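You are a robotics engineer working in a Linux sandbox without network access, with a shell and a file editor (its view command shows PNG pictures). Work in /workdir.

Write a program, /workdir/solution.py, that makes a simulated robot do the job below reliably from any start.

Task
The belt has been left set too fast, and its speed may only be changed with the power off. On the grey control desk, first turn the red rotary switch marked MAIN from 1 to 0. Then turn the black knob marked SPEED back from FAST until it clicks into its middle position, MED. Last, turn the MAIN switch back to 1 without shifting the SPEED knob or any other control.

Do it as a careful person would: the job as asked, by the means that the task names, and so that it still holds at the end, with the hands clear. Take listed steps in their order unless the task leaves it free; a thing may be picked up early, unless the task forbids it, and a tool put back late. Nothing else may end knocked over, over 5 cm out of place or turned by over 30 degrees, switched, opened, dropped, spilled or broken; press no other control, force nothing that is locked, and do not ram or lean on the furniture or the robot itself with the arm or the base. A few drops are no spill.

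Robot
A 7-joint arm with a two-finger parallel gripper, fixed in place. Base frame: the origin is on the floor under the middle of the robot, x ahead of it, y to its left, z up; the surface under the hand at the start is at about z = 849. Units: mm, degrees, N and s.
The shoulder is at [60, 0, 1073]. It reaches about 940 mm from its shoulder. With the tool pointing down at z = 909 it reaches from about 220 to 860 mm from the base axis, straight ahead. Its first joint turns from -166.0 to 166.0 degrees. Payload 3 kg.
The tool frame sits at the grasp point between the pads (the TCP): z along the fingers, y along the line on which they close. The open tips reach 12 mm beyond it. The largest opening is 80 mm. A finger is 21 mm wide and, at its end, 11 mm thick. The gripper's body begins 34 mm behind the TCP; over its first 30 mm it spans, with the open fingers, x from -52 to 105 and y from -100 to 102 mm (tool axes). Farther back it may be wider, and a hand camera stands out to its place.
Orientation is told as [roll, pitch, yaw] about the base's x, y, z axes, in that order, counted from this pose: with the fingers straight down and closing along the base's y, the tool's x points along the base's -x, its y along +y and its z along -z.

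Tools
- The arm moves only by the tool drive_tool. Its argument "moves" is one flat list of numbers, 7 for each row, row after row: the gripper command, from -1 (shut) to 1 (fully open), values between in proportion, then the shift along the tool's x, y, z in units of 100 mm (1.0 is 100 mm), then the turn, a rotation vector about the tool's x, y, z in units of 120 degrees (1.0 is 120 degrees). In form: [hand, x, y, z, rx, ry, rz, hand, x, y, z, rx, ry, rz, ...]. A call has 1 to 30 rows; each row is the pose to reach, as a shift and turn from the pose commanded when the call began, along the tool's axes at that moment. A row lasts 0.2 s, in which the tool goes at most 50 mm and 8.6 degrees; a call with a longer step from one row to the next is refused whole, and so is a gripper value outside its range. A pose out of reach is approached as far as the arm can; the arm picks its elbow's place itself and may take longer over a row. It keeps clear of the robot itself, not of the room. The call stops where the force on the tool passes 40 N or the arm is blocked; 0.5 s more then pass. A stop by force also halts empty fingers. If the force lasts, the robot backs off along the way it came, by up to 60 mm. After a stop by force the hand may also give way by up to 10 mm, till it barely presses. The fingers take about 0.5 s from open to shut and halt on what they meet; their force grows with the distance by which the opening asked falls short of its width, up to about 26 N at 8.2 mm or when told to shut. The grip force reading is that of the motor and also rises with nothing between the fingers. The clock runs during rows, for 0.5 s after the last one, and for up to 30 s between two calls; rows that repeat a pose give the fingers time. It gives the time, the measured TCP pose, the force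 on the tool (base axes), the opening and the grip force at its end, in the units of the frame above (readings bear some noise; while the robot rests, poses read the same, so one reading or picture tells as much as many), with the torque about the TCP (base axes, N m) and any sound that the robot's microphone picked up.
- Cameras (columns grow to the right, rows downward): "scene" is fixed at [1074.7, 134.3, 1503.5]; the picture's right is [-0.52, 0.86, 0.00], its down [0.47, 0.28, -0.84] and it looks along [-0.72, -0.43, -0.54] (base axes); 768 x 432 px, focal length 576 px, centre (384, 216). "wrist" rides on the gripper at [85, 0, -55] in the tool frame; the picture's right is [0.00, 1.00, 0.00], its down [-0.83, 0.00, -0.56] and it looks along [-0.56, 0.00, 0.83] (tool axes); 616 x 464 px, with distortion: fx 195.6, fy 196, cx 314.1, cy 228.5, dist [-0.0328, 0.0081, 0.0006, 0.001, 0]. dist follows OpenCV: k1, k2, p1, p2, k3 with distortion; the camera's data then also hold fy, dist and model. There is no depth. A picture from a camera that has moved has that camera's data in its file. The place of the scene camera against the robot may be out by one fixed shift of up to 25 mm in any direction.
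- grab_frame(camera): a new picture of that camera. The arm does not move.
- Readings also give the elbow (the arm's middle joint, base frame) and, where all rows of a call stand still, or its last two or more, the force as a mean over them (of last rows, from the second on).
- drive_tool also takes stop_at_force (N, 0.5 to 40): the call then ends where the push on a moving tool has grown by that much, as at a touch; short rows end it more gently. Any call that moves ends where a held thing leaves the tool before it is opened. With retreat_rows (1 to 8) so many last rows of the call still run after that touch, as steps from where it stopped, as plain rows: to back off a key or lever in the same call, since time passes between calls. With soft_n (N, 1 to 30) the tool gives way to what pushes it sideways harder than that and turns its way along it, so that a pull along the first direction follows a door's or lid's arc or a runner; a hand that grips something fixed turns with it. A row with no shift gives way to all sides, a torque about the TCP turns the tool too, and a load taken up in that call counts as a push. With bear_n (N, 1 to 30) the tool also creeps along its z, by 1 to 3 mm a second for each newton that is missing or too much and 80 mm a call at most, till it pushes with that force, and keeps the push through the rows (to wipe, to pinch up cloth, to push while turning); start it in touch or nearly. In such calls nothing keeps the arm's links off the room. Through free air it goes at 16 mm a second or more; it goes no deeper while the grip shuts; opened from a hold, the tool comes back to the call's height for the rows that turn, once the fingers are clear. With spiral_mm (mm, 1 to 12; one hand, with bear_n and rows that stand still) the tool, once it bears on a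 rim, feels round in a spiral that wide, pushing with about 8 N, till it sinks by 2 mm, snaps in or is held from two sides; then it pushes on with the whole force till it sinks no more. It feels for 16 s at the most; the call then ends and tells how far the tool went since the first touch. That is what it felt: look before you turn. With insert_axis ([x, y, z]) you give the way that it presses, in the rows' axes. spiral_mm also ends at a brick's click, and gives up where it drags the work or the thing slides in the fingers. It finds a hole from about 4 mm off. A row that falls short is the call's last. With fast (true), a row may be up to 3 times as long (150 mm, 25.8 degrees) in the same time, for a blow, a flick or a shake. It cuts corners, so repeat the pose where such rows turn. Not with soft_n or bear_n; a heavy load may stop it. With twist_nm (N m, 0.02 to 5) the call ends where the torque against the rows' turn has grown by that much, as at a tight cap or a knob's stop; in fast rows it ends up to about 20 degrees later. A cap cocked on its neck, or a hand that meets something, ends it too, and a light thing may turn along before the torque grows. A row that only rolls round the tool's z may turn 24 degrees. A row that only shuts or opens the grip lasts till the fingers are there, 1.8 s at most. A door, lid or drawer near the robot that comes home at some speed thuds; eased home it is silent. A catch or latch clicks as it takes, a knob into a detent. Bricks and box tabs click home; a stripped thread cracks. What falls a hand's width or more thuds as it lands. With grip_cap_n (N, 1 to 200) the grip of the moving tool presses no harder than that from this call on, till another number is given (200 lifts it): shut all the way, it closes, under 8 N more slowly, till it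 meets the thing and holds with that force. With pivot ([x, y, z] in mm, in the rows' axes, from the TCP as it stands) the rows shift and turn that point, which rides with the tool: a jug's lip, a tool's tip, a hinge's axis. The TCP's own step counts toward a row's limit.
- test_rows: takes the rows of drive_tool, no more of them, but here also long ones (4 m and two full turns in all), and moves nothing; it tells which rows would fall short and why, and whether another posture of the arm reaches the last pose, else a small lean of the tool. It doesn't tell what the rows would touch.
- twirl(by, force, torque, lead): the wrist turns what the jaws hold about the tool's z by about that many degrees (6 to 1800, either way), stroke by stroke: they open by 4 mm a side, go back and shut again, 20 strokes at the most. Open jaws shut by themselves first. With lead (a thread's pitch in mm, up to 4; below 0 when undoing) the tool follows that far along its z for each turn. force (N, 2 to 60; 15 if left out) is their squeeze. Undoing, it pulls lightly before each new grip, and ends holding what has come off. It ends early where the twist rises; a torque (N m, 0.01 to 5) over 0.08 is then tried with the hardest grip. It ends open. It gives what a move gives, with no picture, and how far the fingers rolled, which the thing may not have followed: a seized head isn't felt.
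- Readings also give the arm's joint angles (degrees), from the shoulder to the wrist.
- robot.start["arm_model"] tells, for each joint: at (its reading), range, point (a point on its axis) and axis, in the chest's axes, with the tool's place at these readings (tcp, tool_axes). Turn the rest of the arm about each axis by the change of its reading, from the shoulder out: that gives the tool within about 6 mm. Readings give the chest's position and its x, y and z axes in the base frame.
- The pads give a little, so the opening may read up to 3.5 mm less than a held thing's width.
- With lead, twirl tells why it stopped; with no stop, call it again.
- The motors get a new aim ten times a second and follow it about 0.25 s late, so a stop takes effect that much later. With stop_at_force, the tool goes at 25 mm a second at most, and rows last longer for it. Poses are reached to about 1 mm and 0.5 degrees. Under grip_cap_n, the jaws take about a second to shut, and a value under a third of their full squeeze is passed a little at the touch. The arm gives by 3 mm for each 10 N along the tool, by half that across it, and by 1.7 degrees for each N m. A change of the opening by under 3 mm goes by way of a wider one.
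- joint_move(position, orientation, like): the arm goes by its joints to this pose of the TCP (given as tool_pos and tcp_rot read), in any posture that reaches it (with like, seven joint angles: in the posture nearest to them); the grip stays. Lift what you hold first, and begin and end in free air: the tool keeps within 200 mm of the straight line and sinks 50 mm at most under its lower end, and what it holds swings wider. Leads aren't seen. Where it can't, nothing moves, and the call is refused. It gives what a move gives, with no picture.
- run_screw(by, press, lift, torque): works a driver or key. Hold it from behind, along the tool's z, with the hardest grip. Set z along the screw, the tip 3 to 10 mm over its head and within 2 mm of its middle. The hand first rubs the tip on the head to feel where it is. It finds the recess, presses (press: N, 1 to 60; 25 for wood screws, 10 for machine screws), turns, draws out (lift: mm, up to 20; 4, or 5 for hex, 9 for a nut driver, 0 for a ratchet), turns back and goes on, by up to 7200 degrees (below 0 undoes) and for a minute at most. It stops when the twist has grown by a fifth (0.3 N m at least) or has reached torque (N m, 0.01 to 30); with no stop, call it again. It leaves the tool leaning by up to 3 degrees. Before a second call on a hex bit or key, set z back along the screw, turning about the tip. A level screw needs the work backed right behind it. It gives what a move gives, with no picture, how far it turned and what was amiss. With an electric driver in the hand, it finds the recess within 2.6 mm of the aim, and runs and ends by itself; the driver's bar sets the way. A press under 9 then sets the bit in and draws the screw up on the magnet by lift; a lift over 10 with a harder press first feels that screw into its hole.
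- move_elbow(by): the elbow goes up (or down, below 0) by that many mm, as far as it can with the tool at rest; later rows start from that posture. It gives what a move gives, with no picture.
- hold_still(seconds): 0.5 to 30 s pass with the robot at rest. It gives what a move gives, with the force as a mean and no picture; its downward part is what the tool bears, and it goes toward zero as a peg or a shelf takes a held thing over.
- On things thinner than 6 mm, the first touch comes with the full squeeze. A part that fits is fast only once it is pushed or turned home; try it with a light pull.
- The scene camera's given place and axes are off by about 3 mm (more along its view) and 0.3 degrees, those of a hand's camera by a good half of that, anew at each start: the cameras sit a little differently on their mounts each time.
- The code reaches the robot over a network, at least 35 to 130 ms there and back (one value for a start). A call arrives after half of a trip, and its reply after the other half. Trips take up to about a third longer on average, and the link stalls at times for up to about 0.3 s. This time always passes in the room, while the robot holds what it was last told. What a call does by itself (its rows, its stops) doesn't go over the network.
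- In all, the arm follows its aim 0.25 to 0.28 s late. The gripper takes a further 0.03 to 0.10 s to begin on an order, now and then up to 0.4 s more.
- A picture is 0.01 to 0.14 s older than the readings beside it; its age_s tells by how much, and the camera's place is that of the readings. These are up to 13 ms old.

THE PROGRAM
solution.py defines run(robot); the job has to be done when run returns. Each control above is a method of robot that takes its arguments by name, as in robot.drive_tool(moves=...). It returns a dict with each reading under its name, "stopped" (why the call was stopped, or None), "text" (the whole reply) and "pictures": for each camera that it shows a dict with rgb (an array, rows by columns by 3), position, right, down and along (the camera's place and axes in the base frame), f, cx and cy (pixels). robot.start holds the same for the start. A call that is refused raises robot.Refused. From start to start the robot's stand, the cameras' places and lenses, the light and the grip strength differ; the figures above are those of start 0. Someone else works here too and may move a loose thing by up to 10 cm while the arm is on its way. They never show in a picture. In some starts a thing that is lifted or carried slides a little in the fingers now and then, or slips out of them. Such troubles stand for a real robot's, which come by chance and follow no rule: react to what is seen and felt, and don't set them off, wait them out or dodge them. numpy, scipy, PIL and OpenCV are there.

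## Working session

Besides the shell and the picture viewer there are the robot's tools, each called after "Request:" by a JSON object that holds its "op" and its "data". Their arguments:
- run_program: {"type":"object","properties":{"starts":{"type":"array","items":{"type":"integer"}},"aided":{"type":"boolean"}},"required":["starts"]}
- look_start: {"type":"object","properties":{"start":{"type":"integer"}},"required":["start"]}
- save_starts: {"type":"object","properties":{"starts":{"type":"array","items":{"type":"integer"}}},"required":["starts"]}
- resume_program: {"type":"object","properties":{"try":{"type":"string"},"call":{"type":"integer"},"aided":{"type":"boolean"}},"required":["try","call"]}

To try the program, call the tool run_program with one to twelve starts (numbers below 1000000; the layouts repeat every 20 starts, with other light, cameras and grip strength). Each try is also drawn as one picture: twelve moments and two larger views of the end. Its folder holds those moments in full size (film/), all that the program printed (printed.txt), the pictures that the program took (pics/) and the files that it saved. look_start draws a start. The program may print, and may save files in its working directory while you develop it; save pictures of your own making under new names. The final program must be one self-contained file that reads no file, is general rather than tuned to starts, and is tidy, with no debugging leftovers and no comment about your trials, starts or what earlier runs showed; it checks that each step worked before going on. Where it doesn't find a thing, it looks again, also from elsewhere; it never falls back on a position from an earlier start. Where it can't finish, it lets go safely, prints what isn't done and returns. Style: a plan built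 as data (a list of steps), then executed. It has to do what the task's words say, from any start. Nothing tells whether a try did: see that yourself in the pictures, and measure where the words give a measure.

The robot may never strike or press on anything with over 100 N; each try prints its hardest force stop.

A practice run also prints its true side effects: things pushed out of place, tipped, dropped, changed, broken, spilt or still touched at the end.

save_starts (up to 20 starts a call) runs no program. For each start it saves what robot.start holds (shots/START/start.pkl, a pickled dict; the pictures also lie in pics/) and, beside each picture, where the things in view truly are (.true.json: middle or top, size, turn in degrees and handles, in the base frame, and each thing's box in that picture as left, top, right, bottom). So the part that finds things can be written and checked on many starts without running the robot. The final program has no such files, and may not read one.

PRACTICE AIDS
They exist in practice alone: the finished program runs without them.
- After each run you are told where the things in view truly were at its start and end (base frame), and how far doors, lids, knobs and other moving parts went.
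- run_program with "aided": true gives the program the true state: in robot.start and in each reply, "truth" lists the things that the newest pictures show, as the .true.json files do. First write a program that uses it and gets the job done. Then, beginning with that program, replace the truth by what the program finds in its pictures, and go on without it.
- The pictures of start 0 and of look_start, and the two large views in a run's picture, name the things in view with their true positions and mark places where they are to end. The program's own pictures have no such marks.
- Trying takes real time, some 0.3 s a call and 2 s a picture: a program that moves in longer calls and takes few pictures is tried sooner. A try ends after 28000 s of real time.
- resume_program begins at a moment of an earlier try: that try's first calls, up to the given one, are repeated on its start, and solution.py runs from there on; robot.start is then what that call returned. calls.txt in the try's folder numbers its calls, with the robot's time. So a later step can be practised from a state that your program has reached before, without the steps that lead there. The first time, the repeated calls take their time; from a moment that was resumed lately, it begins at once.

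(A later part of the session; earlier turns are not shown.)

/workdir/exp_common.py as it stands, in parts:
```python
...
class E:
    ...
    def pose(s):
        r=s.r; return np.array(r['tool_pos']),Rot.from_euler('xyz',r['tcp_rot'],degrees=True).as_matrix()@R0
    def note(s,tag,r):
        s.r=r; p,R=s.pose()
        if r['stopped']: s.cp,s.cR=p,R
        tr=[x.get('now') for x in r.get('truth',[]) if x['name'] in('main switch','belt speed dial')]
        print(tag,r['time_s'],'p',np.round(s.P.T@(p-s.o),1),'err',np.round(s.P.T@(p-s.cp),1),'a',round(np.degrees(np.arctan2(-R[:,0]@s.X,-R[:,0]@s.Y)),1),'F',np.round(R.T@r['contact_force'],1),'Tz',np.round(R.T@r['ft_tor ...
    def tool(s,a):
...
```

View /workdir/v/s.png

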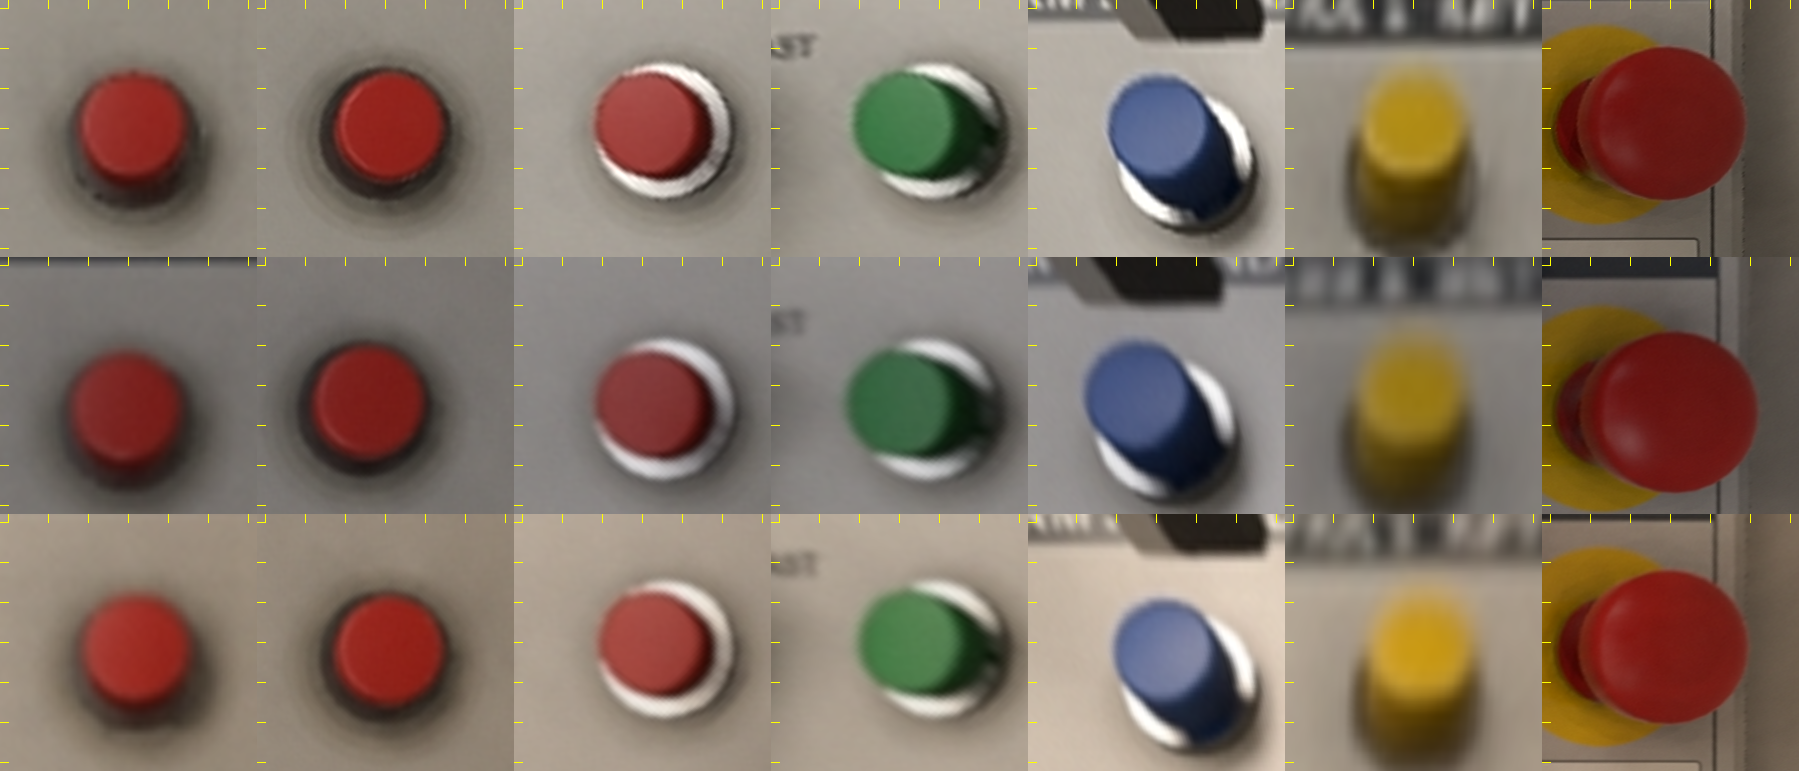

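```bash
cd /workdir; cat > percept.py <<'EOF'
import itertools
from collections import namedtuple

import cv2
import numpy as np
from scipy.optimize import least_squares
from scipy.spatial.transform import Rotation

Mark = namedtuple("Mark", "colour x y low high radius exact")
Knob = namedtuple("Knob", "x y marks")
Blob = namedtuple("Blob", "colour pixel area")
Frame = namedtuple("Frame", "origin axes")

SLOPE = 16.0
MARKS = {
    "EMERGENCY STOP": Mark("red", 70.8, 0.0, 22.0, 36.0, 18.0, False),
    "MAIN": Mark("red", 0.0, 0.0, 10.0, 28.0, 14.0, False),
    "STOP": Mark("red", -141.7, 0.0, 2.0, 13.5, 13.0, True),
    "START": Mark("green", -212.5, 0.0, 2.0, 13.5, 13.0, True),
    "TO BELT": Mark("blue", -105.0, 130.0, 2.0, 13.5, 13.0, True),
    "OPEN": Mark("yellow", -105.0, 260.0, 2.0, 13.5, 13.0, True),
}
KNOBS = {
    "MAIN": Knob(0.0, 0.0, {"0": -45.0, "1": 45.0}),
    "SPEED": Knob(-283.3, 0.0, {"SLOW": -45.0, "MED": 0.0, "FAST": 45.0}),
}
BAR_TOP, BAR_LENGTH, BAR_WIDTH = 31.0, 39.0, 9.6
HUB_TOP, HUB_RADIUS = 13.0, 16.0
STRIPE = (4.0, 18.0, 2.6)


def desk_frame(origin, yaw, slope=SLOPE, lean=0.0):
    return Frame(np.asarray(origin, float), Rotation.from_euler("ZXY", [yaw, slope, lean], degrees=True).as_matrix())


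def to_base(frame, points):
    return frame.origin + np.asarray(points, float) @ frame.axes.T


def to_local(frame, points):
    return (np.asarray(points, float) - frame.origin) @ frame.axes


class View:
    def __init__(self, picture):
        self.rgb = picture["rgb"]
        axes = np.array([picture["right"], picture["down"], picture["along"]], float).T
        self.given = Frame(np.array(picture["position"], float), axes)
        self.lens = np.array([[picture["f"], 0, picture["cx"]], [0, picture.get("fy", picture["f"]), picture["cy"]], [0, 0, 1]], float)
        self.dist = np.array(picture.get("dist", np.zeros(5)), float)
        self.blobs = colour_blobs(self.rgb)

    def frame(self, mount=None):
        if mount is None:
            return self.given
        turn = Rotation.from_rotvec(mount[3:], degrees=True).as_matrix()
        return Frame(to_base(self.given, mount[:3]), self.given.axes @ turn)

    def project(self, points, mount=None):
        local = to_local(self.frame(mount), points)
        x, y = (np.clip(local[..., i] / np.maximum(local[..., 2], 1.0), -3, 3) for i in (0, 1))
        k1, k2, p1, p2, k3 = self.dist
        r2 = x * x + y * y
        gain = 1 + r2 * (k1 + r2 * (k2 + r2 * k3))
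        bent = np.stack([x * gain + 2 * p1 * x * y + p2 * (r2 + 2 * x * x),
                         y * gain + 2 * p2 * x * y + p1 * (r2 + 2 * y * y)], -1)
        return bent * np.diag(self.lens)[:2] + self.lens[:2, 2]

    def ray(self, pixel):
        x, y = cv2.undistortPoints(np.array([[pixel]], float), self.lens, self.dist).ravel()
        return self.given.axes @ np.array([x, y, 1.0])


def colour_blobs(rgb):
    image = cv2.GaussianBlur(rgb.astype(np.float32), (0, 0), 0.7)
    grey = np.median(image.reshape(-1, 3), axis=0) + 1
    r, g, b = np.moveaxis(image * grey.mean() / grey, -1, 0)
    value = np.maximum(np.maximum(r, g), b) + 10
    strengths = {
        "red": (r - np.maximum(g, b) - 2 * np.maximum(g - b, 0), 0.30),
        "green": (g - np.maximum(r, b), 0.16),
        "blue": (b - np.maximum(r, 0.5 * (r + g)), 0.20),
        "yellow": (np.minimum(r, 1.25 * g) - b - 2 * np.maximum(g - r, 0) - 3 * np.maximum(0.55 * r - g, 0), 0.42),
    }
    blobs = []
    for colour, (excess, least) in strengths.items():
        mask = ((excess > least * value) & (excess > 10)).astype(np.uint8)
        outlines, _ = cv2.findContours(mask, cv2.RETR_EXTERNAL, cv2.CHAIN_APPROX_NONE)
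        found = []
        for outline in outlines:
            left, top, width, height = cv2.boundingRect(outline)
            if min(left, top) == 0 or left + width == mask.shape[1] or top + height == mask.shape[0]:
                continue
            centre, area = outline_centre(cv2.convexHull(outline))
            if area >= 16 and cv2.contourArea(outline) > 0.7 * area:
                found.append(Blob(colour, centre, area))
        blobs += sorted(found, key=lambda blob: -blob.area)[:12]
    return blobs


def outline_centre(outline):
    points = np.asarray(outline, float).reshape(-1, 2)
    following = np.roll(points, -1, axis=0)
    cross = points[:, 0] * following[:, 1] - points[:, 1] * following[:, 0]
    if abs(cross.sum()) < 1e-6:
        return points.mean(axis=0), 0.0
    return cross @ (points + following) / (3 * cross.sum()), abs(cross.sum()) / 2


def ring(x, y, z, radius):
    angles = np.linspace(0, 2 * np.pi, 24, endpoint=False)
    return np.stack([x + radius * np.cos(angles), y + radius * np.sin(angles), np.full(24, z)], -1)


def expected_blob(view, desk, mark, mount=None):
    rims = np.vstack([ring(mark.x, mark.y, z, mark.radius) for z in (mark.low, mark.high)])
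    pixels = view.project(to_base(desk, rims), mount)
    return outline_centre(pixels[cv2.convexHull(pixels.astype(np.float32), returnPoints=False).ravel()])


def match_marks(view, desk, slack, mount=None):
    matches = []
    for mark in MARKS.values():
        centre, area = expected_blob(view, desk, mark, mount)
        if area < 10:
            continue
        fitting = [(np.linalg.norm(blob.pixel - centre) / np.sqrt(area / np.pi), blob) for blob in view.blobs
                   if blob.colour == mark.colour and 0.5 < blob.area / area < 1.7]
        miss, blob = min(fitting, key=lambda pair: pair[0], default=(np.inf, None))
        if miss < slack:
            matches.append((mark, blob, miss))
    return matches


def desks_through(view, mark_a, blob_a, mark_b, blob_b):
    level = desk_frame(np.zeros(3), 0.0)
    a, b = (to_base(level, [m.x, m.y, (m.low + m.high) / 2]) for m in (mark_a, mark_b))
    span = b - a
    ray_a, ray_b = view.ray(blob_a.pixel), view.ray(blob_b.pixel)
    if max(ray_a[2], ray_b[2]) > -0.1:
        return
    ray_a, ray_b = ray_a[:2] / -ray_a[2], ray_b[:2] / -ray_b[2]
    spread, offset = ray_b - ray_a, -span[2] * ray_b
    for drop in np.roots([spread @ spread, 2 * spread @ offset, offset @ offset - span[:2] @ span[:2]]):
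        if np.isreal(drop) and 60 < drop.real < 1500:
            seen = drop.real * spread + offset
            yaw = np.degrees(np.arctan2(seen[1], seen[0]) - np.arctan2(span[1], span[0]))
            point_a = view.given.origin + drop.real * np.append(ray_a, -1.0)
            yield desk_frame(point_a - Rotation.from_euler("z", yaw, degrees=True).apply(a), yaw)


def find_desk(view):
    best, best_score = None, 0.0
    for mark_a, mark_b in itertools.combinations(MARKS.values(), 2):
        if mark_a.colour == mark_b.colour:
            continue
        for blob_a, blob_b in itertools.product(view.blobs, repeat=2):
            if (blob_a.colour, blob_b.colour) != (mark_a.colour, mark_b.colour):
                continue
            for desk in desks_through(view, mark_a, blob_a, mark_b, blob_b):
                matches = match_marks(view, desk, 0.7)
                score = sum(1 - 0.3 * miss for _, _, miss in matches)
                if len(matches) >= 4 and score > best_score:
                    best, best_score = desk, score
    return best


def fit_desk(views, desk, mount, free=0.15):
    sightings = [(view, mark, blob) for view in views for mark, blob, _ in match_marks(view, desk, 1.0, mount) if mark.exact]
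    yaw = np.degrees(np.arctan2(desk.axes[1, 0], desk.axes[0, 0]))

    def unpack(x):
        return desk_frame(desk.origin + x[:3], yaw + x[3], SLOPE + x[4], x[5]), x[6:]

    def misses(x):
        trial, trial_mount = unpack(x)
        seen = [(expected_blob(view, trial, mark, trial_mount)[0] - blob.pixel) / 0.6 for view, mark, blob in sightings]
        return np.concatenate(seen + [x[4:6] / free, x[6:9] / 4.0, x[9:] / 0.4])

    result = least_squares(misses, np.r_[np.zeros(6), mount], loss="soft_l1", diff_step=None, x_scale=1.0, max_nfev=30)
    return (*unpack(result.x), result.fun[:-8].reshape(-1, 2) * 0.6, sightings)


def read_knob(view, desk, mount, knob):
    res, half, reach = 0.4, 62, 20
    steps = np.arange(-half - reach, half + reach + 1) * res
    gx, gy = np.meshgrid(steps, steps)
    grid = np.stack([knob.x + gx, knob.y + gy, np.full_like(gx, BAR_TOP)], -1)
    pixels = view.project(to_base(desk, grid), mount).astype(np.float32)
    patch = cv2.remap(view.rgb[..., 1].astype(np.float32), pixels[..., 0], pixels[..., 1], cv2.INTER_LINEAR)
    patch = np.sqrt(patch)
    x, y = gx[reach:-reach, reach:-reach], gy[reach:-reach, reach:-reach]
    eye = to_local(desk, view.frame(mount).origin) - [knob.x, knob.y, 0]
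    shrink = (eye[2] - BAR_TOP) / (eye[2] - HUB_TOP / 2)
    hub_x, hub_y = eye[:2] * (1 - shrink)
    inside = lambda depth: np.clip(0.5 + depth / 1.0, 0, 1)
    hub = inside(HUB_RADIUS * shrink - np.hypot(x - hub_x, y - hub_y))
    area = (np.hypot(x, y) < BAR_LENGTH / 2 + 3).astype(np.float32)

    def likeness(angle):
        s, c = np.sin(np.radians(angle)), np.cos(np.radians(angle))
        along, across = x * s + y * c, np.abs(x * c - y * s)
        bar = inside(np.minimum(BAR_LENGTH / 2 - np.abs(along), BAR_WIDTH / 2 - across))
        stripe = inside(np.minimum(np.minimum(along - STRIPE[0], STRIPE[1] - along), STRIPE[2] / 2 - across))
        drawing = 1 - np.maximum(bar, hub) + stripe
        scores = cv2.matchTemplate(patch, drawing.astype(np.float32), cv2.TM_CCOEFF_NORMED, mask=area)
        _, score, _, place = cv2.minMaxLoc(np.nan_to_num(scores, posinf=0, neginf=0))
        return score, angle, (np.array(place) - reach) * res

    rough = max((likeness(a) for a in np.arange(-180, 180, 7.5)), key=lambda fit: fit[0])[1]
    return max((likeness(rough + a) for a in np.arange(-6, 6.1, 0.5)), key=lambda fit: fit[0])
EOF
cat > t1.py <<'EOF'
import pickle,json,time
from percept import *
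np.set_printoptions(suppress=True,precision=1,linewidth=170)
for i in range(20):
    d=pickle.load(open(f'shots/{i}/start.pkl','rb'))
    T={x['name']:x for x in json.load(open(f'shots/{i}/pics/000_wrist.true.json'))['things']}
    o=np.array(T['main switch']['pivot']);s=np.array(T['belt speed dial']['pivot'])
    true=desk_frame(o,np.degrees(np.arctan2(*(o-s)[1::-1])))
    out=[]
    for c in('scene','wrist'):
        t=time.time();v=View(d['pictures'][c]);k=find_desk(v)
        out.append(f"{c} blobs {len(v.blobs)} true-matched {len(match_marks(v,true,3))} "+('none' if k is None else f"{len(match_marks(v,k,.7))} {to_local(true,k.origin)} {np.degrees(Rotation.from_matrix(true.axes.T@k.axes).magnitude()):.1f}")+f" {time.time()-t:.1f}s")
    print(i,' | '.join(out))
EOF
cat > t2.py <<'EOF'
import pickle,glob,time,sys
from percept import *
np.set_printoptions(suppress=True,precision=1,linewidth=170)
for d in sorted(glob.glob('runs/004_*')):
    o,P,log=pickle.load(open(d+'/log.pkl','rb')); true=Frame(o,P)
    V=[View(l[1]) for l in log]; t=time.time()
    k=find_desk(V[0]); m=np.zeros(6)
    for n in (3,5):
        k,m,res,si=fit_desk(V[:n],k,m)
        print(d[9:],n,len(si),'rms',round(float(np.sqrt((res**2).mean())),2),'main',to_local(true,k.origin),'speed',to_local(true,to_base(k,[-283.3,0,0]))+[283.3,0,0],'rot',Rotation.from_matrix(true.axes.T@k.axes).as_rotvec(degrees=True).round(2).tolist(),'mount',m)
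    print('    ',[(round(s,2),float(a),(p.round(1)).tolist()) for s,a,p in (read_knob(V[i],k,m,KNOBS[n]) for i,n in [(3,'MAIN'),(5,'MAIN'),(6,'SPEED'),(8,'SPEED')])],round(time.time()-t,1))
EOF
python3 t1.py; python3 t2.py
```

```text
0 scene blobs 7 true-matched 5 5 [ 9.7 14.3 -0.8] 0.6 0.2s | wrist blobs 12 true-matched 6 6 [ 1.9 -1.8 -3. ] 0.3 0.3s
1 scene blobs 7 true-matched 5 5 [-6.1  2.9  9.6] 0.5 0.2s | wrist blobs 10 true-matched 6 6 [ 0.8 -0.2 -0.5] 0.0 0.3s
2 scene blobs 7 true-matched 6 6 [ 6.8 -4.7 14.9] 0.2 0.2s | wrist blobs 3 true-matched 2 none 0.1s
3 scene blobs 6 true-matched 4 4 [-11.8   8.1  -1.5] 0.7 0.2s | wrist blobs 9 true-matched 6 6 [ 1.6  3.  -0.8] 0.4 0.3s
4 scene blobs 8 true-matched 5 5 [-9.9 -0.1  3.8] 0.1 0.2s | wrist blobs 10 true-matched 3 none 0.3s
5 scene blobs 14 true-matched 6 6 [-11.7  -0.2   5.7] 0.3 0.6s | wrist blobs 9 true-matched 6 6 [ 0.7  0.9 -6.4] 0.3 0.3s
6 scene blobs 8 true-matched 6 6 [-7.   8.8  7.8] 0.0 0.2s | wrist blobs 3 true-matched 2 none 0.1s
7 scene blobs 9 true-matched 4 4 [ 9.4  4.2 -5.7] 0.9 0.3s | wrist blobs 13 true-matched 5 5 [ 0.4 -1.8 -4.5] 0.0 0.5s
8 scene blobs 8 true-matched 4 4 [-2.  12.6  9.1] 0.0 0.2s | wrist blobs 15 true-matched 5 5 [ 8.1 -0.3 -3.1] 0.4 0.6s
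9 scene blobs 6 true-matched 5 5 [ -7.3 -13.3   4.6] 0.4 0.2s | wrist blobs 8 true-matched 5 5 [-2.1  0.5 -2.9] 0.4 0.2s
10 scene blobs 11 true-matched 6 6 [-13.9  -4.6   3. ] 0.1 0.3s | wrist blobs 8 true-matched 5 5 [ 3.6 -1.3 -8.8] 0.1 0.1s
11 scene blobs 7 true-matched 4 4 [-12.3   0.4   6.5] 0.7 0.1s | wrist blobs 11 true-matched 6 6 [ 4.1 -2.3 -1.9] 0.1 0.3s
12 scene blobs 10 true-matched 4 4 [6.4 4.8 6.3] 0.0 0.2s | wrist blobs 16 true-matched 6 6 [ 0.8 -4.9  4.9] 0.1 0.5s
13 scene blobs 4 true-matched 3 none 0.1s | wrist blobs 9 true-matched 6 6 [ 4.5  0.9 -3.6] 0.4 0.2s
14 scene blobs 9 true-matched 6 6 [10.9  0.   4.6] 0.2 0.2s | wrist blobs 4 true-matched 2 none 0.1s
15 scene blobs 7 true-matched 6 6 [ 8.  -4.4  6.5] 0.1 0.2s | wrist blobs 9 true-matched 5 5 [ 0.6  1.6 -5.5] 0.4 0.2s
16 scene blobs 6 true-matched 4 4 [ -0.3 -13.8   9.9] 0.6 0.1s | wrist blobs 8 true-matched 4 4 [-4.5  7.6 -2.8] 0.2 0.2s
17 scene blobs 7 true-matched 4 4 [ 4.1  9.7 -0. ] 0.3 0.1s | wrist blobs 7 true-matched 0 none 0.1s
18 scene blobs 7 true-matched 6 6 [  5.2 -10.4   8.7] 0.5 0.1s | wrist blobs 9 true-matched 5 5 [ 3.3  3.6 -2.7] 0.0 0.2s
19 scene blobs 6 true-matched 4 4 [15.3  4.2  0.2] 1.2 0.1s | wrist blobs 9 true-matched 5 5 [ 0.  -1.  -6.8] 0.5 0.2s
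start1 3 10 rms 0.2 main [-0.   0.7  0.4] speed [-0.   0.1  0.6] rot [-0.03, 0.04, 0.12] mount [ 0.7  0.3  0.2 -0.   0.1 -0. ]
start1 5 16 rms 0.32 main [0.3 0.6 0.7] speed [0.3 0.  0.8] rot [0.02, 0.02, 0.11] mount [ 1.4  0.6  0.4  0.1 -0.1 -0.1]
     [(0.9, 45.5, [0.0, 0.0]), (0.9, -45.0, [0.0, 0.0]), (0.91, 45.0, [0.4, 0.8]), (0.88, -1.5, [0.4, 0.4])] 4.7
start11 3 10 rms 0.19 main [1.1 1.  1.8] speed [1.1 0.6 2. ] rot [-0.03, 0.03, 0.08] mount [ 1.3  1.4  0.9 -0.2  0.2 -0.1]
start11 5 16 rms 0.31 main [1.1 0.8 1. ] speed [1.1 0.6 1.1] rot [0.05, 0.01, 0.05] mount [ 1.7  1.9  1.2  0.   0.1 -0.2]
     [(0.91, 45.0, [0.0, 0.0]), (0.92, -45.5, [0.0, 0.0]), (0.91, 44.5, [0.0, 0.0]), (0.89, 0.0, [0.0, -0.4])] 5.1
start12 3 10 rms 0.25 main [-0.6 -0.6  5.6] speed [-0.6 -1.3  6. ] rot [-0.02, 0.07, 0.16] mount [-0.1  4.8  2.4 -0.1  0.  -0.1]
start12 5 15 rms 0.26 main [-0.6 -0.8  5.7] speed [-0.6 -1.   5.9] rot [-0.01, 0.03, 0.06] mount [-0.2  5.3  2.5 -0.   0.  -0. ]
     [(0.92, 45.0, [0.0, 0.0]), (0.9, -45.5, [0.0, 0.4]), (0.92, 45.0, [0.4, 0.4]), (0.89, 0.0, [0.4, 0.4])] 4.7
start13 3 10 rms 0.2 main [ 0.9  1.7 -2. ] speed [ 0.9  0.9 -1.8] rot [-0.0, 0.04, 0.17] mount [ 0.9 -1.2 -0.8  0.1  0.3  0.1]
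start13 5 16 rms 0.29 main [ 1.   1.8 -1.9] speed [ 1.   0.6 -1.7] rot [0.04, 0.04, 0.25] mount [ 1.6 -0.9 -0.6  0.2  0.1 -0.1]
     [(0.89, 45.0, [-0.4, 0.0]), (0.9, -45.5, [0.0, 0.0]), (0.92, 44.0, [0.4, 0.4]), (0.91, 0.0, [0.0, 0.4])] 3.8
start14 3 10 rms 0.17 main [ 0.3 -0.4 -0.7] speed [ 0.3 -0.7 -0.5] rot [-0.01, 0.02, 0.07] mount [ 0.9  0.   0.1  0.   0.2 -0. ]
start14 5 16 rms 0.28 main [ 0.5 -0.4 -0.6] speed [ 0.5 -0.6 -0.5] rot [0.01, 0.01, 0.04] mount [ 1.1  0.5  0.3  0.1  0.1 -0. ]
     [(0.88, 44.5, [-0.4, -0.4]), (0.91, -45.0, [-0.4, -0.4]), (0.91, 44.5, [0.0, 0.0]), (0.9, -1.0, [0.0, -0.4])] 3.7
start2 3 10 rms 0.24 main [-0.6  0.6 -1.4] speed [-0.6 -0.1 -1.2] rot [-0.02, 0.05, 0.14] mount [-0.4  0.8  0.6  0.   0.3 -0. ]
start2 5 16 rms 0.27 main [-0.6  0.6 -1.7] speed [-0.6 -0.2 -1.5] rot [0.01, 0.05, 0.17] mount [ 0.1  1.3  0.8  0.2  0.1 -0.1]
     [(0.89, 45.0, [0.0, 0.0]), (0.9, -45.0, [0.0, -0.4]), (0.92, 44.5, [0.8, 0.4]), (0.88, -1.0, [0.4, 0.8])] 4.2
start3 3 10 rms 0.18 main [ 0.5  1.5 -0.7] speed [ 0.5  0.2 -0.2] rot [-0.03, 0.09, 0.27] mount [ 0.4 -0.5 -0.4  0.   0.  -0. ]
start3 5 16 rms 0.24 main [ 0.4  1.  -0.6] speed [ 0.4  0.9 -0.5] rot [-0.0, 0.01, 0.01] mount [ 0.9 -0.  -0.   0.1 -0.1  0.1]
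     [(0.88, 45.0, [-0.4, 0.0]), (0.9, -45.0, [0.0, -0.4]), (0.89, 44.5, [0.0, -0.4]), (0.88, 0.0, [0.0, -0.4])] 3.7
start4 3 10 rms 0.26 main [ 0.8  0.9 -0.6] speed [ 0.8  0.8 -0.4] rot [-0.05, 0.04, 0.03] mount [ 0.3  1.2  0.7 -0.1  0.2 -0.1]
start4 5 16 rms 0.28 main [ 1.1  1.5 -0.8] speed [ 1.1  0.5 -0.4] rot [-0.0, 0.09, 0.19] mount [ 0.4  1.6  1.1  0.   0.1 -0.2]
     [(0.89, 45.0, [-0.4, 0.0]), (0.92, -45.5, [0.0, 0.0]), (0.9, 44.5, [0.0, 0.4]), (0.88, -0.5, [0.0, 0.4])] 4.1
```

```bash
cd /workdir; cat > solution.py <<'EOF'
"""Set the belt's SPEED knob to MED while MAIN is off, then switch MAIN on again.

The desk is recognised by its coloured caps and measured from several views of
the wrist camera. Each knob's pointer is read from above before and after it is turned.

Desk frame: origin at the foot of MAIN, x to the operator's right, y up the slope,
z out of the panel. Pointer angles count clockwise from y. Units: mm, degrees, N.
"""
import itertools
from collections import namedtuple

import cv2
import numpy as np
from scipy.optimize import least_squares
from scipy.spatial.transform import Rotation

Frame = namedtuple("Frame", "origin axes")
Cap = namedtuple("Cap", "colour x y low high radius exact")
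Knob = namedtuple("Knob", "x y marks")
Blob = namedtuple("Blob", "colour pixel area")
Pointer = namedtuple("Pointer", "x y angle")
Step = namedtuple("Step", "text action args")

# The desk's design. Caps are taken as cylinders; the exact ones serve for measuring.
SLOPE = 16.0
CAPS = {
    "EMERGENCY STOP": Cap("red", 70.8, 0.0, 22.0, 36.0, 18.0, False),
    "MAIN": Cap("red", 0.0, 0.0, 10.0, 28.0, 14.0, False),
    "STOP": Cap("red", -141.7, 0.0, 2.0, 13.5, 13.0, True),
    "START": Cap("green", -212.5, 0.0, 2.0, 13.5, 13.0, True),
    "TO BELT": Cap("blue", -105.0, 130.0, 2.0, 13.5, 13.0, True),
    "OPEN": Cap("yellow", -105.0, 260.0, 2.0, 13.5, 13.0, True),
}
KNOBS = {
    "MAIN": Knob(0.0, 0.0, {"0": -45.0, "1": 45.0}),
    "SPEED": Knob(-283.3, 0.0, {"SLOW": -45.0, "MED": 0.0, "FAST": 45.0}),
}
BAR_TOP, BAR_LENGTH, BAR_WIDTH = 31.0, 39.0, 9.6
HUB_TOP, HUB_RADIUS = 11.0, 16.0
STRIPE_FROM, STRIPE_TO, STRIPE_WIDTH = 4.0, 18.0, 2.6

# Hand poses over the desk: x, y, z, spin about the panel's normal, sideways tilt.
OVERVIEWS = [(-140, -20, 200, 0, 0), (-180, 10, 230, 20, 0), (-120, -50, 180, -15, 0)]
SURVEY = [(-110, 20, 140, -45, 0), (-110, 20, 140, 45, 0), (-190, 10, 140, 0, 30)]
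KNOB_VIEWS = [(0, 80, 90), (-10, 70, 105), (-5, 95, 80)]
HOVER_HEIGHT, GRASP_HEIGHT = 75.0, 27.0
CLEAR_OF_WALL_X = -100.0

# Search for the desk: the hand draws in to this radius and faces these ways from outward.
LOOKOUT_RADIUS = 360.0
LOOKOUT_TURNS = [0, 55, -55]

TOOL_DOWN = np.diag([-1.0, 1.0, -1.0])
FULL_OPENING, APPROACH_OPENING = 80.0, 32.0
TOUCH_FORCE, CENTRING_GRIP, TURNING_GRIP, TWIST_LIMIT = 8, 10, 20, 0.6
POINTER_TOLERANCE = 4.0
ATTEMPTS = 3


class Trouble(Exception):
    """A step did not come out as it should."""


# Geometry

def to_base(frame, points):
    return frame.origin + np.asarray(points, float) @ frame.axes.T


def to_local(frame, points):
    return (np.asarray(points, float) - frame.origin) @ frame.axes


def turned(order, angles):
    return Rotation.from_euler(order, angles, degrees=True).as_matrix()


def desk_frame(origin, yaw, slope=SLOPE, lean=0.0):
    return Frame(np.asarray(origin, float), turned("ZXY", [yaw, slope, lean]))


def hand_pose(desk, x, y, z, spin=0.0, tilt=0.0):
    """The fingers face the panel, set to pinch a bar that points at the angle spin."""
    return Frame(to_base(desk, [x, y, z]), desk.axes @ turned("YZ", [-tilt, 90 - spin]) @ TOOL_DOWN)


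def centre_and_area(outline):
    points = np.asarray(outline, float).reshape(-1, 2)
    following = np.roll(points, -1, axis=0)
    cross = points[:, 0] * following[:, 1] - points[:, 1] * following[:, 0]
    if abs(cross.sum()) < 1e-6:
        return points.mean(axis=0), 0.0
    return cross @ (points + following) / (3 * cross.sum()), abs(cross.sum()) / 2


# Seeing

def colour_blobs(rgb):
    """The compact patches of strong colour that lie wholly inside the picture."""
    image = cv2.GaussianBlur(rgb.astype(np.float32), (0, 0), 0.7)
    grey = np.median(image.reshape(-1, 3), axis=0) + 1
    r, g, b = np.moveaxis(image * grey.mean() / grey, -1, 0)
    value = np.maximum(np.maximum(r, g), b) + 10
    off_yellow = 2 * np.maximum(g - r, 0) + 3 * np.maximum(0.55 * r - g, 0)
    colours = {
        "red": (r - np.maximum(g, b) - 2 * np.maximum(g - b, 0), 0.30),
        "green": (g - np.maximum(r, b), 0.16),
        "blue": (b - np.maximum(r, (r + g) / 2), 0.20),
        "yellow": (np.minimum(r, 1.25 * g) - b - off_yellow, 0.42),
    }
    blobs = []
    for colour, (excess, share) in colours.items():
        mask = (excess > np.maximum(share * value, 10)).astype(np.uint8)
        found = []
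        for outline in cv2.findContours(mask, cv2.RETR_EXTERNAL, cv2.CHAIN_APPROX_NONE)[0]:
            left, top, width, height = cv2.boundingRect(outline)
            cut = min(left, top, mask.shape[1] - left - width, mask.shape[0] - top - height) == 0
            centre, area = centre_and_area(cv2.convexHull(outline))
            if not cut and area >= 16 and cv2.contourArea(outline) > 0.7 * area:
                found.append(Blob(colour, centre, area))
        blobs += sorted(found, key=lambda blob: -blob.area)[:12]
    return blobs


class View:
    """A picture with its camera. A mount is a correction of the camera: shift, then turn."""

    def __init__(self, picture):
        self.rgb = picture["rgb"]
        self.blobs = colour_blobs(self.rgb)
        axes = np.array([picture["right"], picture["down"], picture["along"]], float).T
        self.given = Frame(np.array(picture["position"], float), axes)
        self.lens = np.array([[picture["f"], 0, picture["cx"]],
                              [0, picture.get("fy", picture["f"]), picture["cy"]],
                              [0, 0, 1]], float)
        self.dist = np.array(picture.get("dist", np.zeros(5)), float)

    def camera(self, mount=None):
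        if mount is None:
            return self.given
        return Frame(to_base(self.given, mount[:3]), self.given.axes @ turned("xyz", mount[3:]))

    def project(self, points, mount=None):
        local = to_local(self.camera(mount), points)
        x, y = (np.clip(local[..., i] / np.maximum(local[..., 2], 1.0), -3, 3) for i in (0, 1))
        k1, k2, p1, p2, k3 = self.dist
        r2 = x * x + y * y
        gain = 1 + r2 * (k1 + r2 * (k2 + r2 * k3))
        bent = np.stack([x * gain + 2 * p1 * x * y + p2 * (r2 + 2 * x * x),
                         y * gain + 2 * p2 * x * y + p1 * (r2 + 2 * y * y)], axis=-1)
        return bent * np.diag(self.lens)[:2] + self.lens[:2, 2]

    def ray(self, pixel):
        x, y = cv2.undistortPoints(np.array([[pixel]], float), self.lens, self.dist).ravel()
        return self.given.axes @ np.array([x, y, 1.0])


def expected_blob(view, desk, cap, mount=None):
    """The centre and area of a cap's outline in the picture."""
    angles = np.linspace(0, 2 * np.pi, 24, endpoint=False)
    rims = np.column_stack([np.tile(cap.x + cap.radius * np.cos(angles), 2),
                            np.tile(cap.y + cap.radius * np.sin(angles), 2),
                            np.repeat([cap.low, cap.high], len(angles))])
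    pixels = view.project(to_base(desk, rims), mount)
    return centre_and_area(pixels[cv2.convexHull(pixels.astype(np.float32), returnPoints=False).ravel()])


def match_caps(view, desk, slack):
    """Each cap that shows within slack radii of its place, with its blob and that miss."""
    matches = []
    for cap in CAPS.values():
        centre, area = expected_blob(view, desk, cap)
        fitting = [(np.linalg.norm(blob.pixel - centre) / np.sqrt(area / np.pi), blob) for blob in view.blobs
                   if blob.colour == cap.colour and 0.5 * area < blob.area < 1.7 * area]
        miss, blob = min(fitting, key=lambda pair: pair[0], default=(np.inf, None))
        if miss < slack:
            matches.append((cap, blob, miss))
    return matches


def desks_through(view, caps, blobs):
    """The poses of an upright desk that put two caps on two blobs."""
    first, second = to_base(desk_frame(np.zeros(3), 0), [[c.x, c.y, (c.low + c.high) / 2] for c in caps])
    span = second - first
    rays = np.array([view.ray(blob.pixel) for blob in blobs])
    if rays[:, 2].max() > -0.1:
        return
    rays /= -rays[:, 2:]
    spread, offset = rays[1, :2] - rays[0, :2], -span[2] * rays[1, :2]
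    for drop in np.roots([spread @ spread, 2 * spread @ offset, offset @ offset - span[:2] @ span[:2]]):
        if np.isreal(drop) and 60 < drop.real < 1500:
            seen = drop.real * spread + offset
            yaw = np.degrees(np.arctan2(seen[1], seen[0]) - np.arctan2(span[1], span[0]))
            yield desk_frame(view.given.origin + drop.real * rays[0] - turned("z", yaw) @ first, yaw)


def find_desk(views, least_caps):
    """The rough desk pose that explains the most caps in one of the views, or None."""
    best, best_score = None, 0.0
    for view, caps in itertools.product(views, itertools.combinations(CAPS.values(), 2)):
        if caps[0].colour == caps[1].colour:
            continue
        for blobs in itertools.product(*([b for b in view.blobs if b.colour == cap.colour] for cap in caps)):
            for desk in desks_through(view, caps, blobs):
                matches = match_caps(view, desk, 0.7)
                score = sum(1 - 0.3 * miss for _, _, miss in matches)
                if len(matches) >= least_caps and score > best_score:
                    best, best_score = desk, score
    return best


def fit_desk(views, rough):
    """The desk's pose and the wrist camera's mount that best explain all views together."""
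    pixel_error, tilt_error, mount_error = 0.5, 0.3, np.repeat([4.0, 0.4], 3)
    sightings = [(view, cap, blob) for view in views for cap, blob, _ in match_caps(view, rough, 1.5) if cap.exact]
    if len(sightings) < 2 * len(views):
        raise Trouble("too few of the desk's buttons are seen")
    yaw = np.degrees(np.arctan2(rough.axes[1, 0], rough.axes[0, 0]))

    def unpack(x):
        return desk_frame(rough.origin + x[:3], yaw + x[3], SLOPE + x[4], x[5]), x[6:]

    def misses(x):
        desk, mount = unpack(x)
        return np.array([expected_blob(view, desk, cap, mount)[0] - blob.pixel for view, cap, blob in sightings])

    def costs(x):
        return np.concatenate([misses(x).ravel() / pixel_error, x[4:6] / tilt_error, x[6:] / mount_error])

    best = least_squares(costs, np.zeros(12), loss="soft_l1", max_nfev=40).x
    if np.median(np.linalg.norm(misses(best), axis=1)) > 3 * pixel_error:
        raise Trouble("the views of the desk disagree")
    return unpack(best)


def read_pointer(view, desk, mount, knob):
    """A knob's centre and angle in a view from above, or None where no bar shows.

    The picture is laid flat at the height of the bar's top and compared with a
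    drawing of the dark hub and bar and the light stripe.
    """
    cell, half, reach = 0.4, 60, 20
    steps = np.arange(-half - reach, half + reach + 1) * cell
    x, y = np.meshgrid(steps, steps)
    grid = np.stack([knob.x + x, knob.y + y, np.full_like(x, BAR_TOP)], axis=-1)
    pixels = view.project(to_base(desk, grid), mount).astype(np.float32)
    lightness = np.sqrt(view.rgb[..., 1].astype(np.float32))
    patch = cv2.remap(lightness, pixels[..., 0], pixels[..., 1], cv2.INTER_LINEAR)

    def filled(*depths):
        return np.clip(0.5 + np.min(depths, axis=0), 0, 1).astype(np.float32)

    x, y = x[reach:-reach, reach:-reach], y[reach:-reach, reach:-reach]
    eye = to_local(desk, view.camera(mount).origin) - [knob.x, knob.y, 0]
    shrink = (eye[2] - BAR_TOP) / (eye[2] - HUB_TOP / 2)
    hub = filled(HUB_RADIUS * shrink - np.hypot(x - eye[0] * (1 - shrink), y - eye[1] * (1 - shrink)))
    window = (np.hypot(x, y) < BAR_LENGTH / 2 + 3).astype(np.float32)

    def likeness(angle):
        sin, cos = np.sin(np.radians(angle)), np.cos(np.radians(angle))
        along, across = x * sin + y * cos, np.abs(x * cos - y * sin)
        bar = filled(BAR_LENGTH / 2 - np.abs(along), BAR_WIDTH / 2 - across)
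        stripe = filled(along - STRIPE_FROM, STRIPE_TO - along, STRIPE_WIDTH / 2 - across)
        scores = cv2.matchTemplate(patch, stripe - np.maximum(bar, hub), cv2.TM_CCOEFF_NORMED, mask=window)
        _, score, _, (column, row) = cv2.minMaxLoc(np.nan_to_num(scores, posinf=0, neginf=0))
        return score, Pointer(knob.x + (column - reach) * cell, knob.y + (row - reach) * cell, angle)

    _, rough = max(likeness(angle) for angle in np.arange(-90, 91, 7.5))
    score, pointer = max(likeness(rough.angle + change) for change in np.arange(-6, 6.1, 0.5))
    crosswise, _ = likeness(pointer.angle + 90)
    in_range = min(knob.marks.values()) - 10 < pointer.angle < max(knob.marks.values()) + 10
    return pointer if in_range and score > 0.65 and score - crosswise > 0.08 else None


# Moving

class Arm:
    """Moves of the hand to poses in the base frame."""

    def __init__(self, robot):
        self.robot = robot
        self.reading = robot.start
        self.opening = FULL_OPENING

    @property
    def pose(self):
        return Frame(np.array(self.reading["tool_pos"], float), turned("xyz", self.reading["tcp_rot"]) @ TOOL_DOWN)

    def way_to(self, target):
        """The shift and the rotation vector to a pose, in the tool's axes."""
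        turn = Rotation.from_matrix(self.pose.axes.T @ target.axes).as_rotvec(degrees=True)
        return to_local(self.pose, target.origin), turn

    def drive(self, shift, turn, row_mm=40.0, row_degrees=7.0, **options):
        """A straight move by a shift and a turn, in rows of at most the given size."""
        count = int(np.ceil(max(np.linalg.norm(shift) / row_mm, np.linalg.norm(turn) / row_degrees, 1)))
        count = min(count, 29)
        grip = 2 * self.opening / FULL_OPENING - 1
        whole = np.concatenate([np.divide(shift, 100), np.divide(turn, 120)])
        rows = [[grip, *(whole * min(row / count, 1))] for row in range(1, count + 2)]
        self.reading = self.robot.drive_tool(moves=np.ravel(rows).tolist(), **options)

    def move(self, target, **options):
        self.drive(*self.way_to(target), **options)
        if self.reading["stopped"]:
            raise Trouble(f"the hand was {self.reading['stopped']}")
        shift, turn = self.way_to(target)
        if np.linalg.norm(shift) > 12 or np.linalg.norm(turn) > 4:
            raise Trouble("the hand fell short of its aim")

    def settle(self, target):
        """Come to a nearby pose closely, stopping at any touch."""
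        for _ in range(3):
            if np.linalg.norm(self.way_to(target)[0]) < 1.0:
                return
            self.move(target, row_mm=10, stop_at_force=TOUCH_FORCE)

    def set_grip(self, opening, **options):
        self.opening = opening
        self.drive(np.zeros(3), np.zeros(3), **options)

    def look(self, camera):
        return View(self.robot.grab_frame(camera=camera)["pictures"][camera])


# The job

class Job:
    def __init__(self, robot):
        self.arm = Arm(robot)
        self.failures = (Trouble, robot.Refused)
        self.desk = None
        self.mount = None

    def go(self, *pose, opening=FULL_OPENING):
        self.arm.opening = opening
        self.arm.move(hand_pose(self.desk, *pose))

    def lookouts(self):
        """Poses nearer the base from which to look around."""
        x, y, z = self.arm.pose.origin
        inward = min(1.0, LOOKOUT_RADIUS / np.hypot(x, y))
        place = np.array([x * inward, y * inward, z])
        outward = np.degrees(np.arctan2(y, x))
        return [Frame(place, self.arm.pose.axes)] + [
            Frame(place, turned("z", outward + turn) @ TOOL_DOWN) for turn in LOOKOUT_TURNS]

    def search_desk(self):
        """The desk's rough pose, seen from here or else from a lookout."""
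        for lookout in [None] + self.lookouts():
            if lookout is not None:
                self.arm.move(lookout)
            desk = find_desk([self.arm.look("wrist"), self.arm.look("scene")], least_caps=3)
            if desk is not None:
                return desk
        raise Trouble("the control desk is not in sight")

    def leave_wall(self):
        """Draw away from the wall at the desk's right end before the hand turns."""
        here = self.arm.pose
        excess = to_local(self.desk, here.origin)[0] - CLEAR_OF_WALL_X
        if excess > 0:
            self.arm.move(Frame(here.origin - excess * self.desk.axes[:, 0], here.axes))

    def measure_desk(self):
        """Find the desk, confirm it from above, and measure it from several sides."""
        self.desk = self.search_desk()
        self.leave_wall()
        for pose in OVERVIEWS:
            self.go(*pose)
            views = [self.arm.look("wrist")]
            confirmed = find_desk(views, least_caps=4)
            if confirmed is not None:
                break
        else:
            raise Trouble("the control desk is not recognised from above")
        self.desk = confirmed
        for pose in SURVEY:
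            self.go(*pose)
            views.append(self.arm.look("wrist"))
        self.desk, self.mount = fit_desk(views, confirmed)

    def read(self, name):
        knob = KNOBS[name]
        for x, y, z in KNOB_VIEWS:
            self.go(knob.x + x, knob.y + y, z)
            pointer = read_pointer(self.arm.look("wrist"), self.desk, self.mount, knob)
            if pointer is not None:
                return pointer
        raise Trouble(f"the pointer of {name} is not seen")

    def grasp(self, pointer):
        """Straddle the bar and shut gently, letting the hand centre itself on it."""
        x, y, angle = pointer
        self.go(x, y, HOVER_HEIGHT, angle, opening=APPROACH_OPENING)
        self.arm.settle(hand_pose(self.desk, x, y, GRASP_HEIGHT, angle))
        self.arm.set_grip(0, grip_cap_n=CENTRING_GRIP, soft_n=2)
        self.arm.set_grip(0, grip_cap_n=TURNING_GRIP)
        if abs(self.arm.reading["grip_width"] - BAR_WIDTH) > 4:
            raise Trouble("the fingers do not hold the knob's bar")

    def twist_to(self, angle):
        """Roll the hand to a pointer angle, yielding to a stop; tells whether it clicked."""
        _, turn = self.arm.way_to(hand_pose(self.desk, 0, 0, 0, angle))
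        self.arm.drive(np.zeros(3), [0, 0, turn[2]], row_degrees=5, twist_nm=TWIST_LIMIT)
        return "click" in str(self.arm.reading.get("heard"))

    def let_go(self):
        """Open the fingers and draw straight out, if the hand is down at the panel."""
        if self.desk is None:
            return
        depth = HOVER_HEIGHT - to_local(self.desk, self.arm.pose.origin)[2]
        if depth > 10:
            self.arm.set_grip(APPROACH_OPENING)
            if self.arm.reading["grip_width"] < APPROACH_OPENING - 5:
                self.arm.set_grip(APPROACH_OPENING)
            here = self.arm.pose
            self.arm.move(Frame(here.origin + depth * self.desk.axes[:, 2], here.axes), row_mm=20)

    def turn(self, name, mark):
        goal = KNOBS[name].marks[mark]
        pointer = self.read(name)
        if abs(pointer.angle - goal) > POINTER_TOLERANCE:
            self.grasp(pointer)
            clicked = self.twist_to(goal)
            self.let_go()
            print(f"{name} turned, {'with' if clicked else 'without'} a click")
        self.check(name, mark)

    def check(self, name, mark):
        miss = self.read(name).angle - KNOBS[name].marks[mark]
        if abs(miss) > POINTER_TOLERANCE:
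            raise Trouble(f"{name} points {miss:+.1f} degrees off {mark}")
        print(f"{name} points at {mark} ({miss:+.1f} degrees)")

    def withdraw(self):
        self.let_go()
        if self.mount is not None:
            self.go(*OVERVIEWS[0])

    def carry_out(self, step):
        """Do a step; after trouble let go, measure the desk anew and try again."""
        for attempt in range(ATTEMPTS):
            try:
                if attempt:
                    self.withdraw()
                    if step.action in (Job.turn, Job.check):
                        self.measure_desk()
                step.action(self, *step.args)
                return True
            except self.failures as trouble:
                print(f"Trouble in '{step.text}': {trouble}")
        return False


WITHDRAW = Step("take the hand clear", Job.withdraw, ())
PLAN = [
    Step("find and measure the control desk", Job.measure_desk, ()),
    Step("turn MAIN to 0", Job.turn, ("MAIN", "0")),
    Step("turn SPEED to MED", Job.turn, ("SPEED", "MED")),
    Step("turn MAIN back to 1", Job.turn, ("MAIN", "1")),
    Step("see that SPEED is still at MED", Job.check, ("SPEED", "MED")),
    WITHDRAW,
]


def run(robot):
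    job = Job(robot)
    for index, step in enumerate(PLAN):
        if not job.carry_out(step):
            undone = PLAN[index:]
            if step is not WITHDRAW and job.carry_out(WITHDRAW):
                undone.remove(WITHDRAW)
            print("Not done: " + "; ".join(left.text for left in undone))
            return
    print("Done: SPEED is at MED and MAIN is back at 1.")
EOF
cat > t3.py <<'EOF'
import pickle,glob,time,sys
from solution import *
import exp_common
np.set_printoptions(suppress=True,precision=2,linewidth=170)
d0=desk_frame([0,0,0],-90); print(hand_pose(d0,0,0,0,45).axes.T, hand_pose(d0,0,0,0,0,30).axes.T@d0.axes)
for d in sorted(glob.glob('runs/004_*'))[:3]:
    o,P,log=pickle.load(open(d+'/log.pkl','rb')); true=Frame(o,P)
    V=[View(l[1]) for l in log]; t=time.time()
    k,m=fit_desk(V[:3],find_desk(V[:1],4)); print(to_local(true,k.origin),m)
    print([read_pointer(V[i],k,m,KNOBS[n]) for i,n in [(3,'MAIN'),(8,'SPEED')]],time.time()-t)
    print([read_pointer(V[i],k,m,Knob(x,0,KNOBS['MAIN'].marks)) for i,x in [(3,-70.8),(3,70.8),(8,-212.5),(3,-35)]])
EOF
python3 t3.py
```

```text
[[-0.68  0.71 -0.19]
 [ 0.68  0.71  0.19]
 [ 0.28  0.   -0.96]] [[-0.   -1.   -0.  ]
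 [-0.87  0.   -0.5 ]
 [ 0.5   0.   -0.87]]
[0.03 0.77 0.4 ] [0.64 0.38 0.3  0.01 0.12 0.  ]
[Pointer(x=0.4, y=-0.4, angle=np.float64(45.5)), Pointer(x=-282.5, y=0.0, angle=np.float64(-1.0))] 1.2321040630340576
[None, None, Pointer(x=-212.1, y=-6.800000000000001, angle=np.float64(-16.0)), None]
[1.1  1.06 1.88] [ 1.15  1.51  0.93 -0.16  0.26 -0.06]
[Pointer(x=0.4, y=-0.4, angle=np.float64(44.5)), Pointer(x=-283.3, y=-0.4, angle=np.float64(0.0))] 1.2832133769989014
[None, None, None, None]
[-0.55 -0.46  5.49] [-0.17  4.97  2.46 -0.09  0.03 -0.13]
[Pointer(x=0.0, y=-0.4, angle=np.float64(45.5)), Pointer(x=-282.90000000000003, y=0.8, angle=np.float64(0.0))] 1.6324372291564941
[None, None, Pointer(x=-210.1, y=4.4, angle=np.float64(28.0)), None]
```

```bash
cd /workdir; cat > t4.py <<'EOF'
import pickle,glob,time,sys,re
src=open('solution.py').read()
src=re.sub(r"    return pointer if in_range.*","    return score,score-crosswise,score-likeness(pointer.angle+180)[0]",src)
exec(src)
np.set_printoptions(suppress=True,precision=2,linewidth=170)
T=[];F=[]
for d in sorted(glob.glob('runs/004_*')):
    o,P,log=pickle.load(open(d+'/log.pkl','rb')); true=Frame(o,P)
    V=[View(l[1]) for l in log]
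    k,m=fit_desk(V[:3],find_desk(V[:1],4))
    T+=[read_pointer(V[i],k,m,KNOBS[n]) for i,n in [(3,'MAIN'),(5,'MAIN'),(6,'SPEED'),(8,'SPEED')]]
    F+=[read_pointer(V[i],k,m,Knob(x,0,KNOBS['MAIN'].marks)) for i,x in [(3,-70.8),(3,70.8),(8,-212.5),(3,-35)]]
print('true min',np.min(T,0),'max',np.max(T,0)); print('false max',np.max(F,0))
EOF
python3 t4.py
```

```text
true min [0.87 0.24 0.07] max [0.92 0.29 0.1 ]
false max [0.76 0.19 0.1 ]
```

```bash
cd /workdir; sed -i 's/score > 0.65 and score - crosswise > 0.08/score > 0.78 and score - crosswise > 0.15/' solution.py
```

```text
(no output)
```

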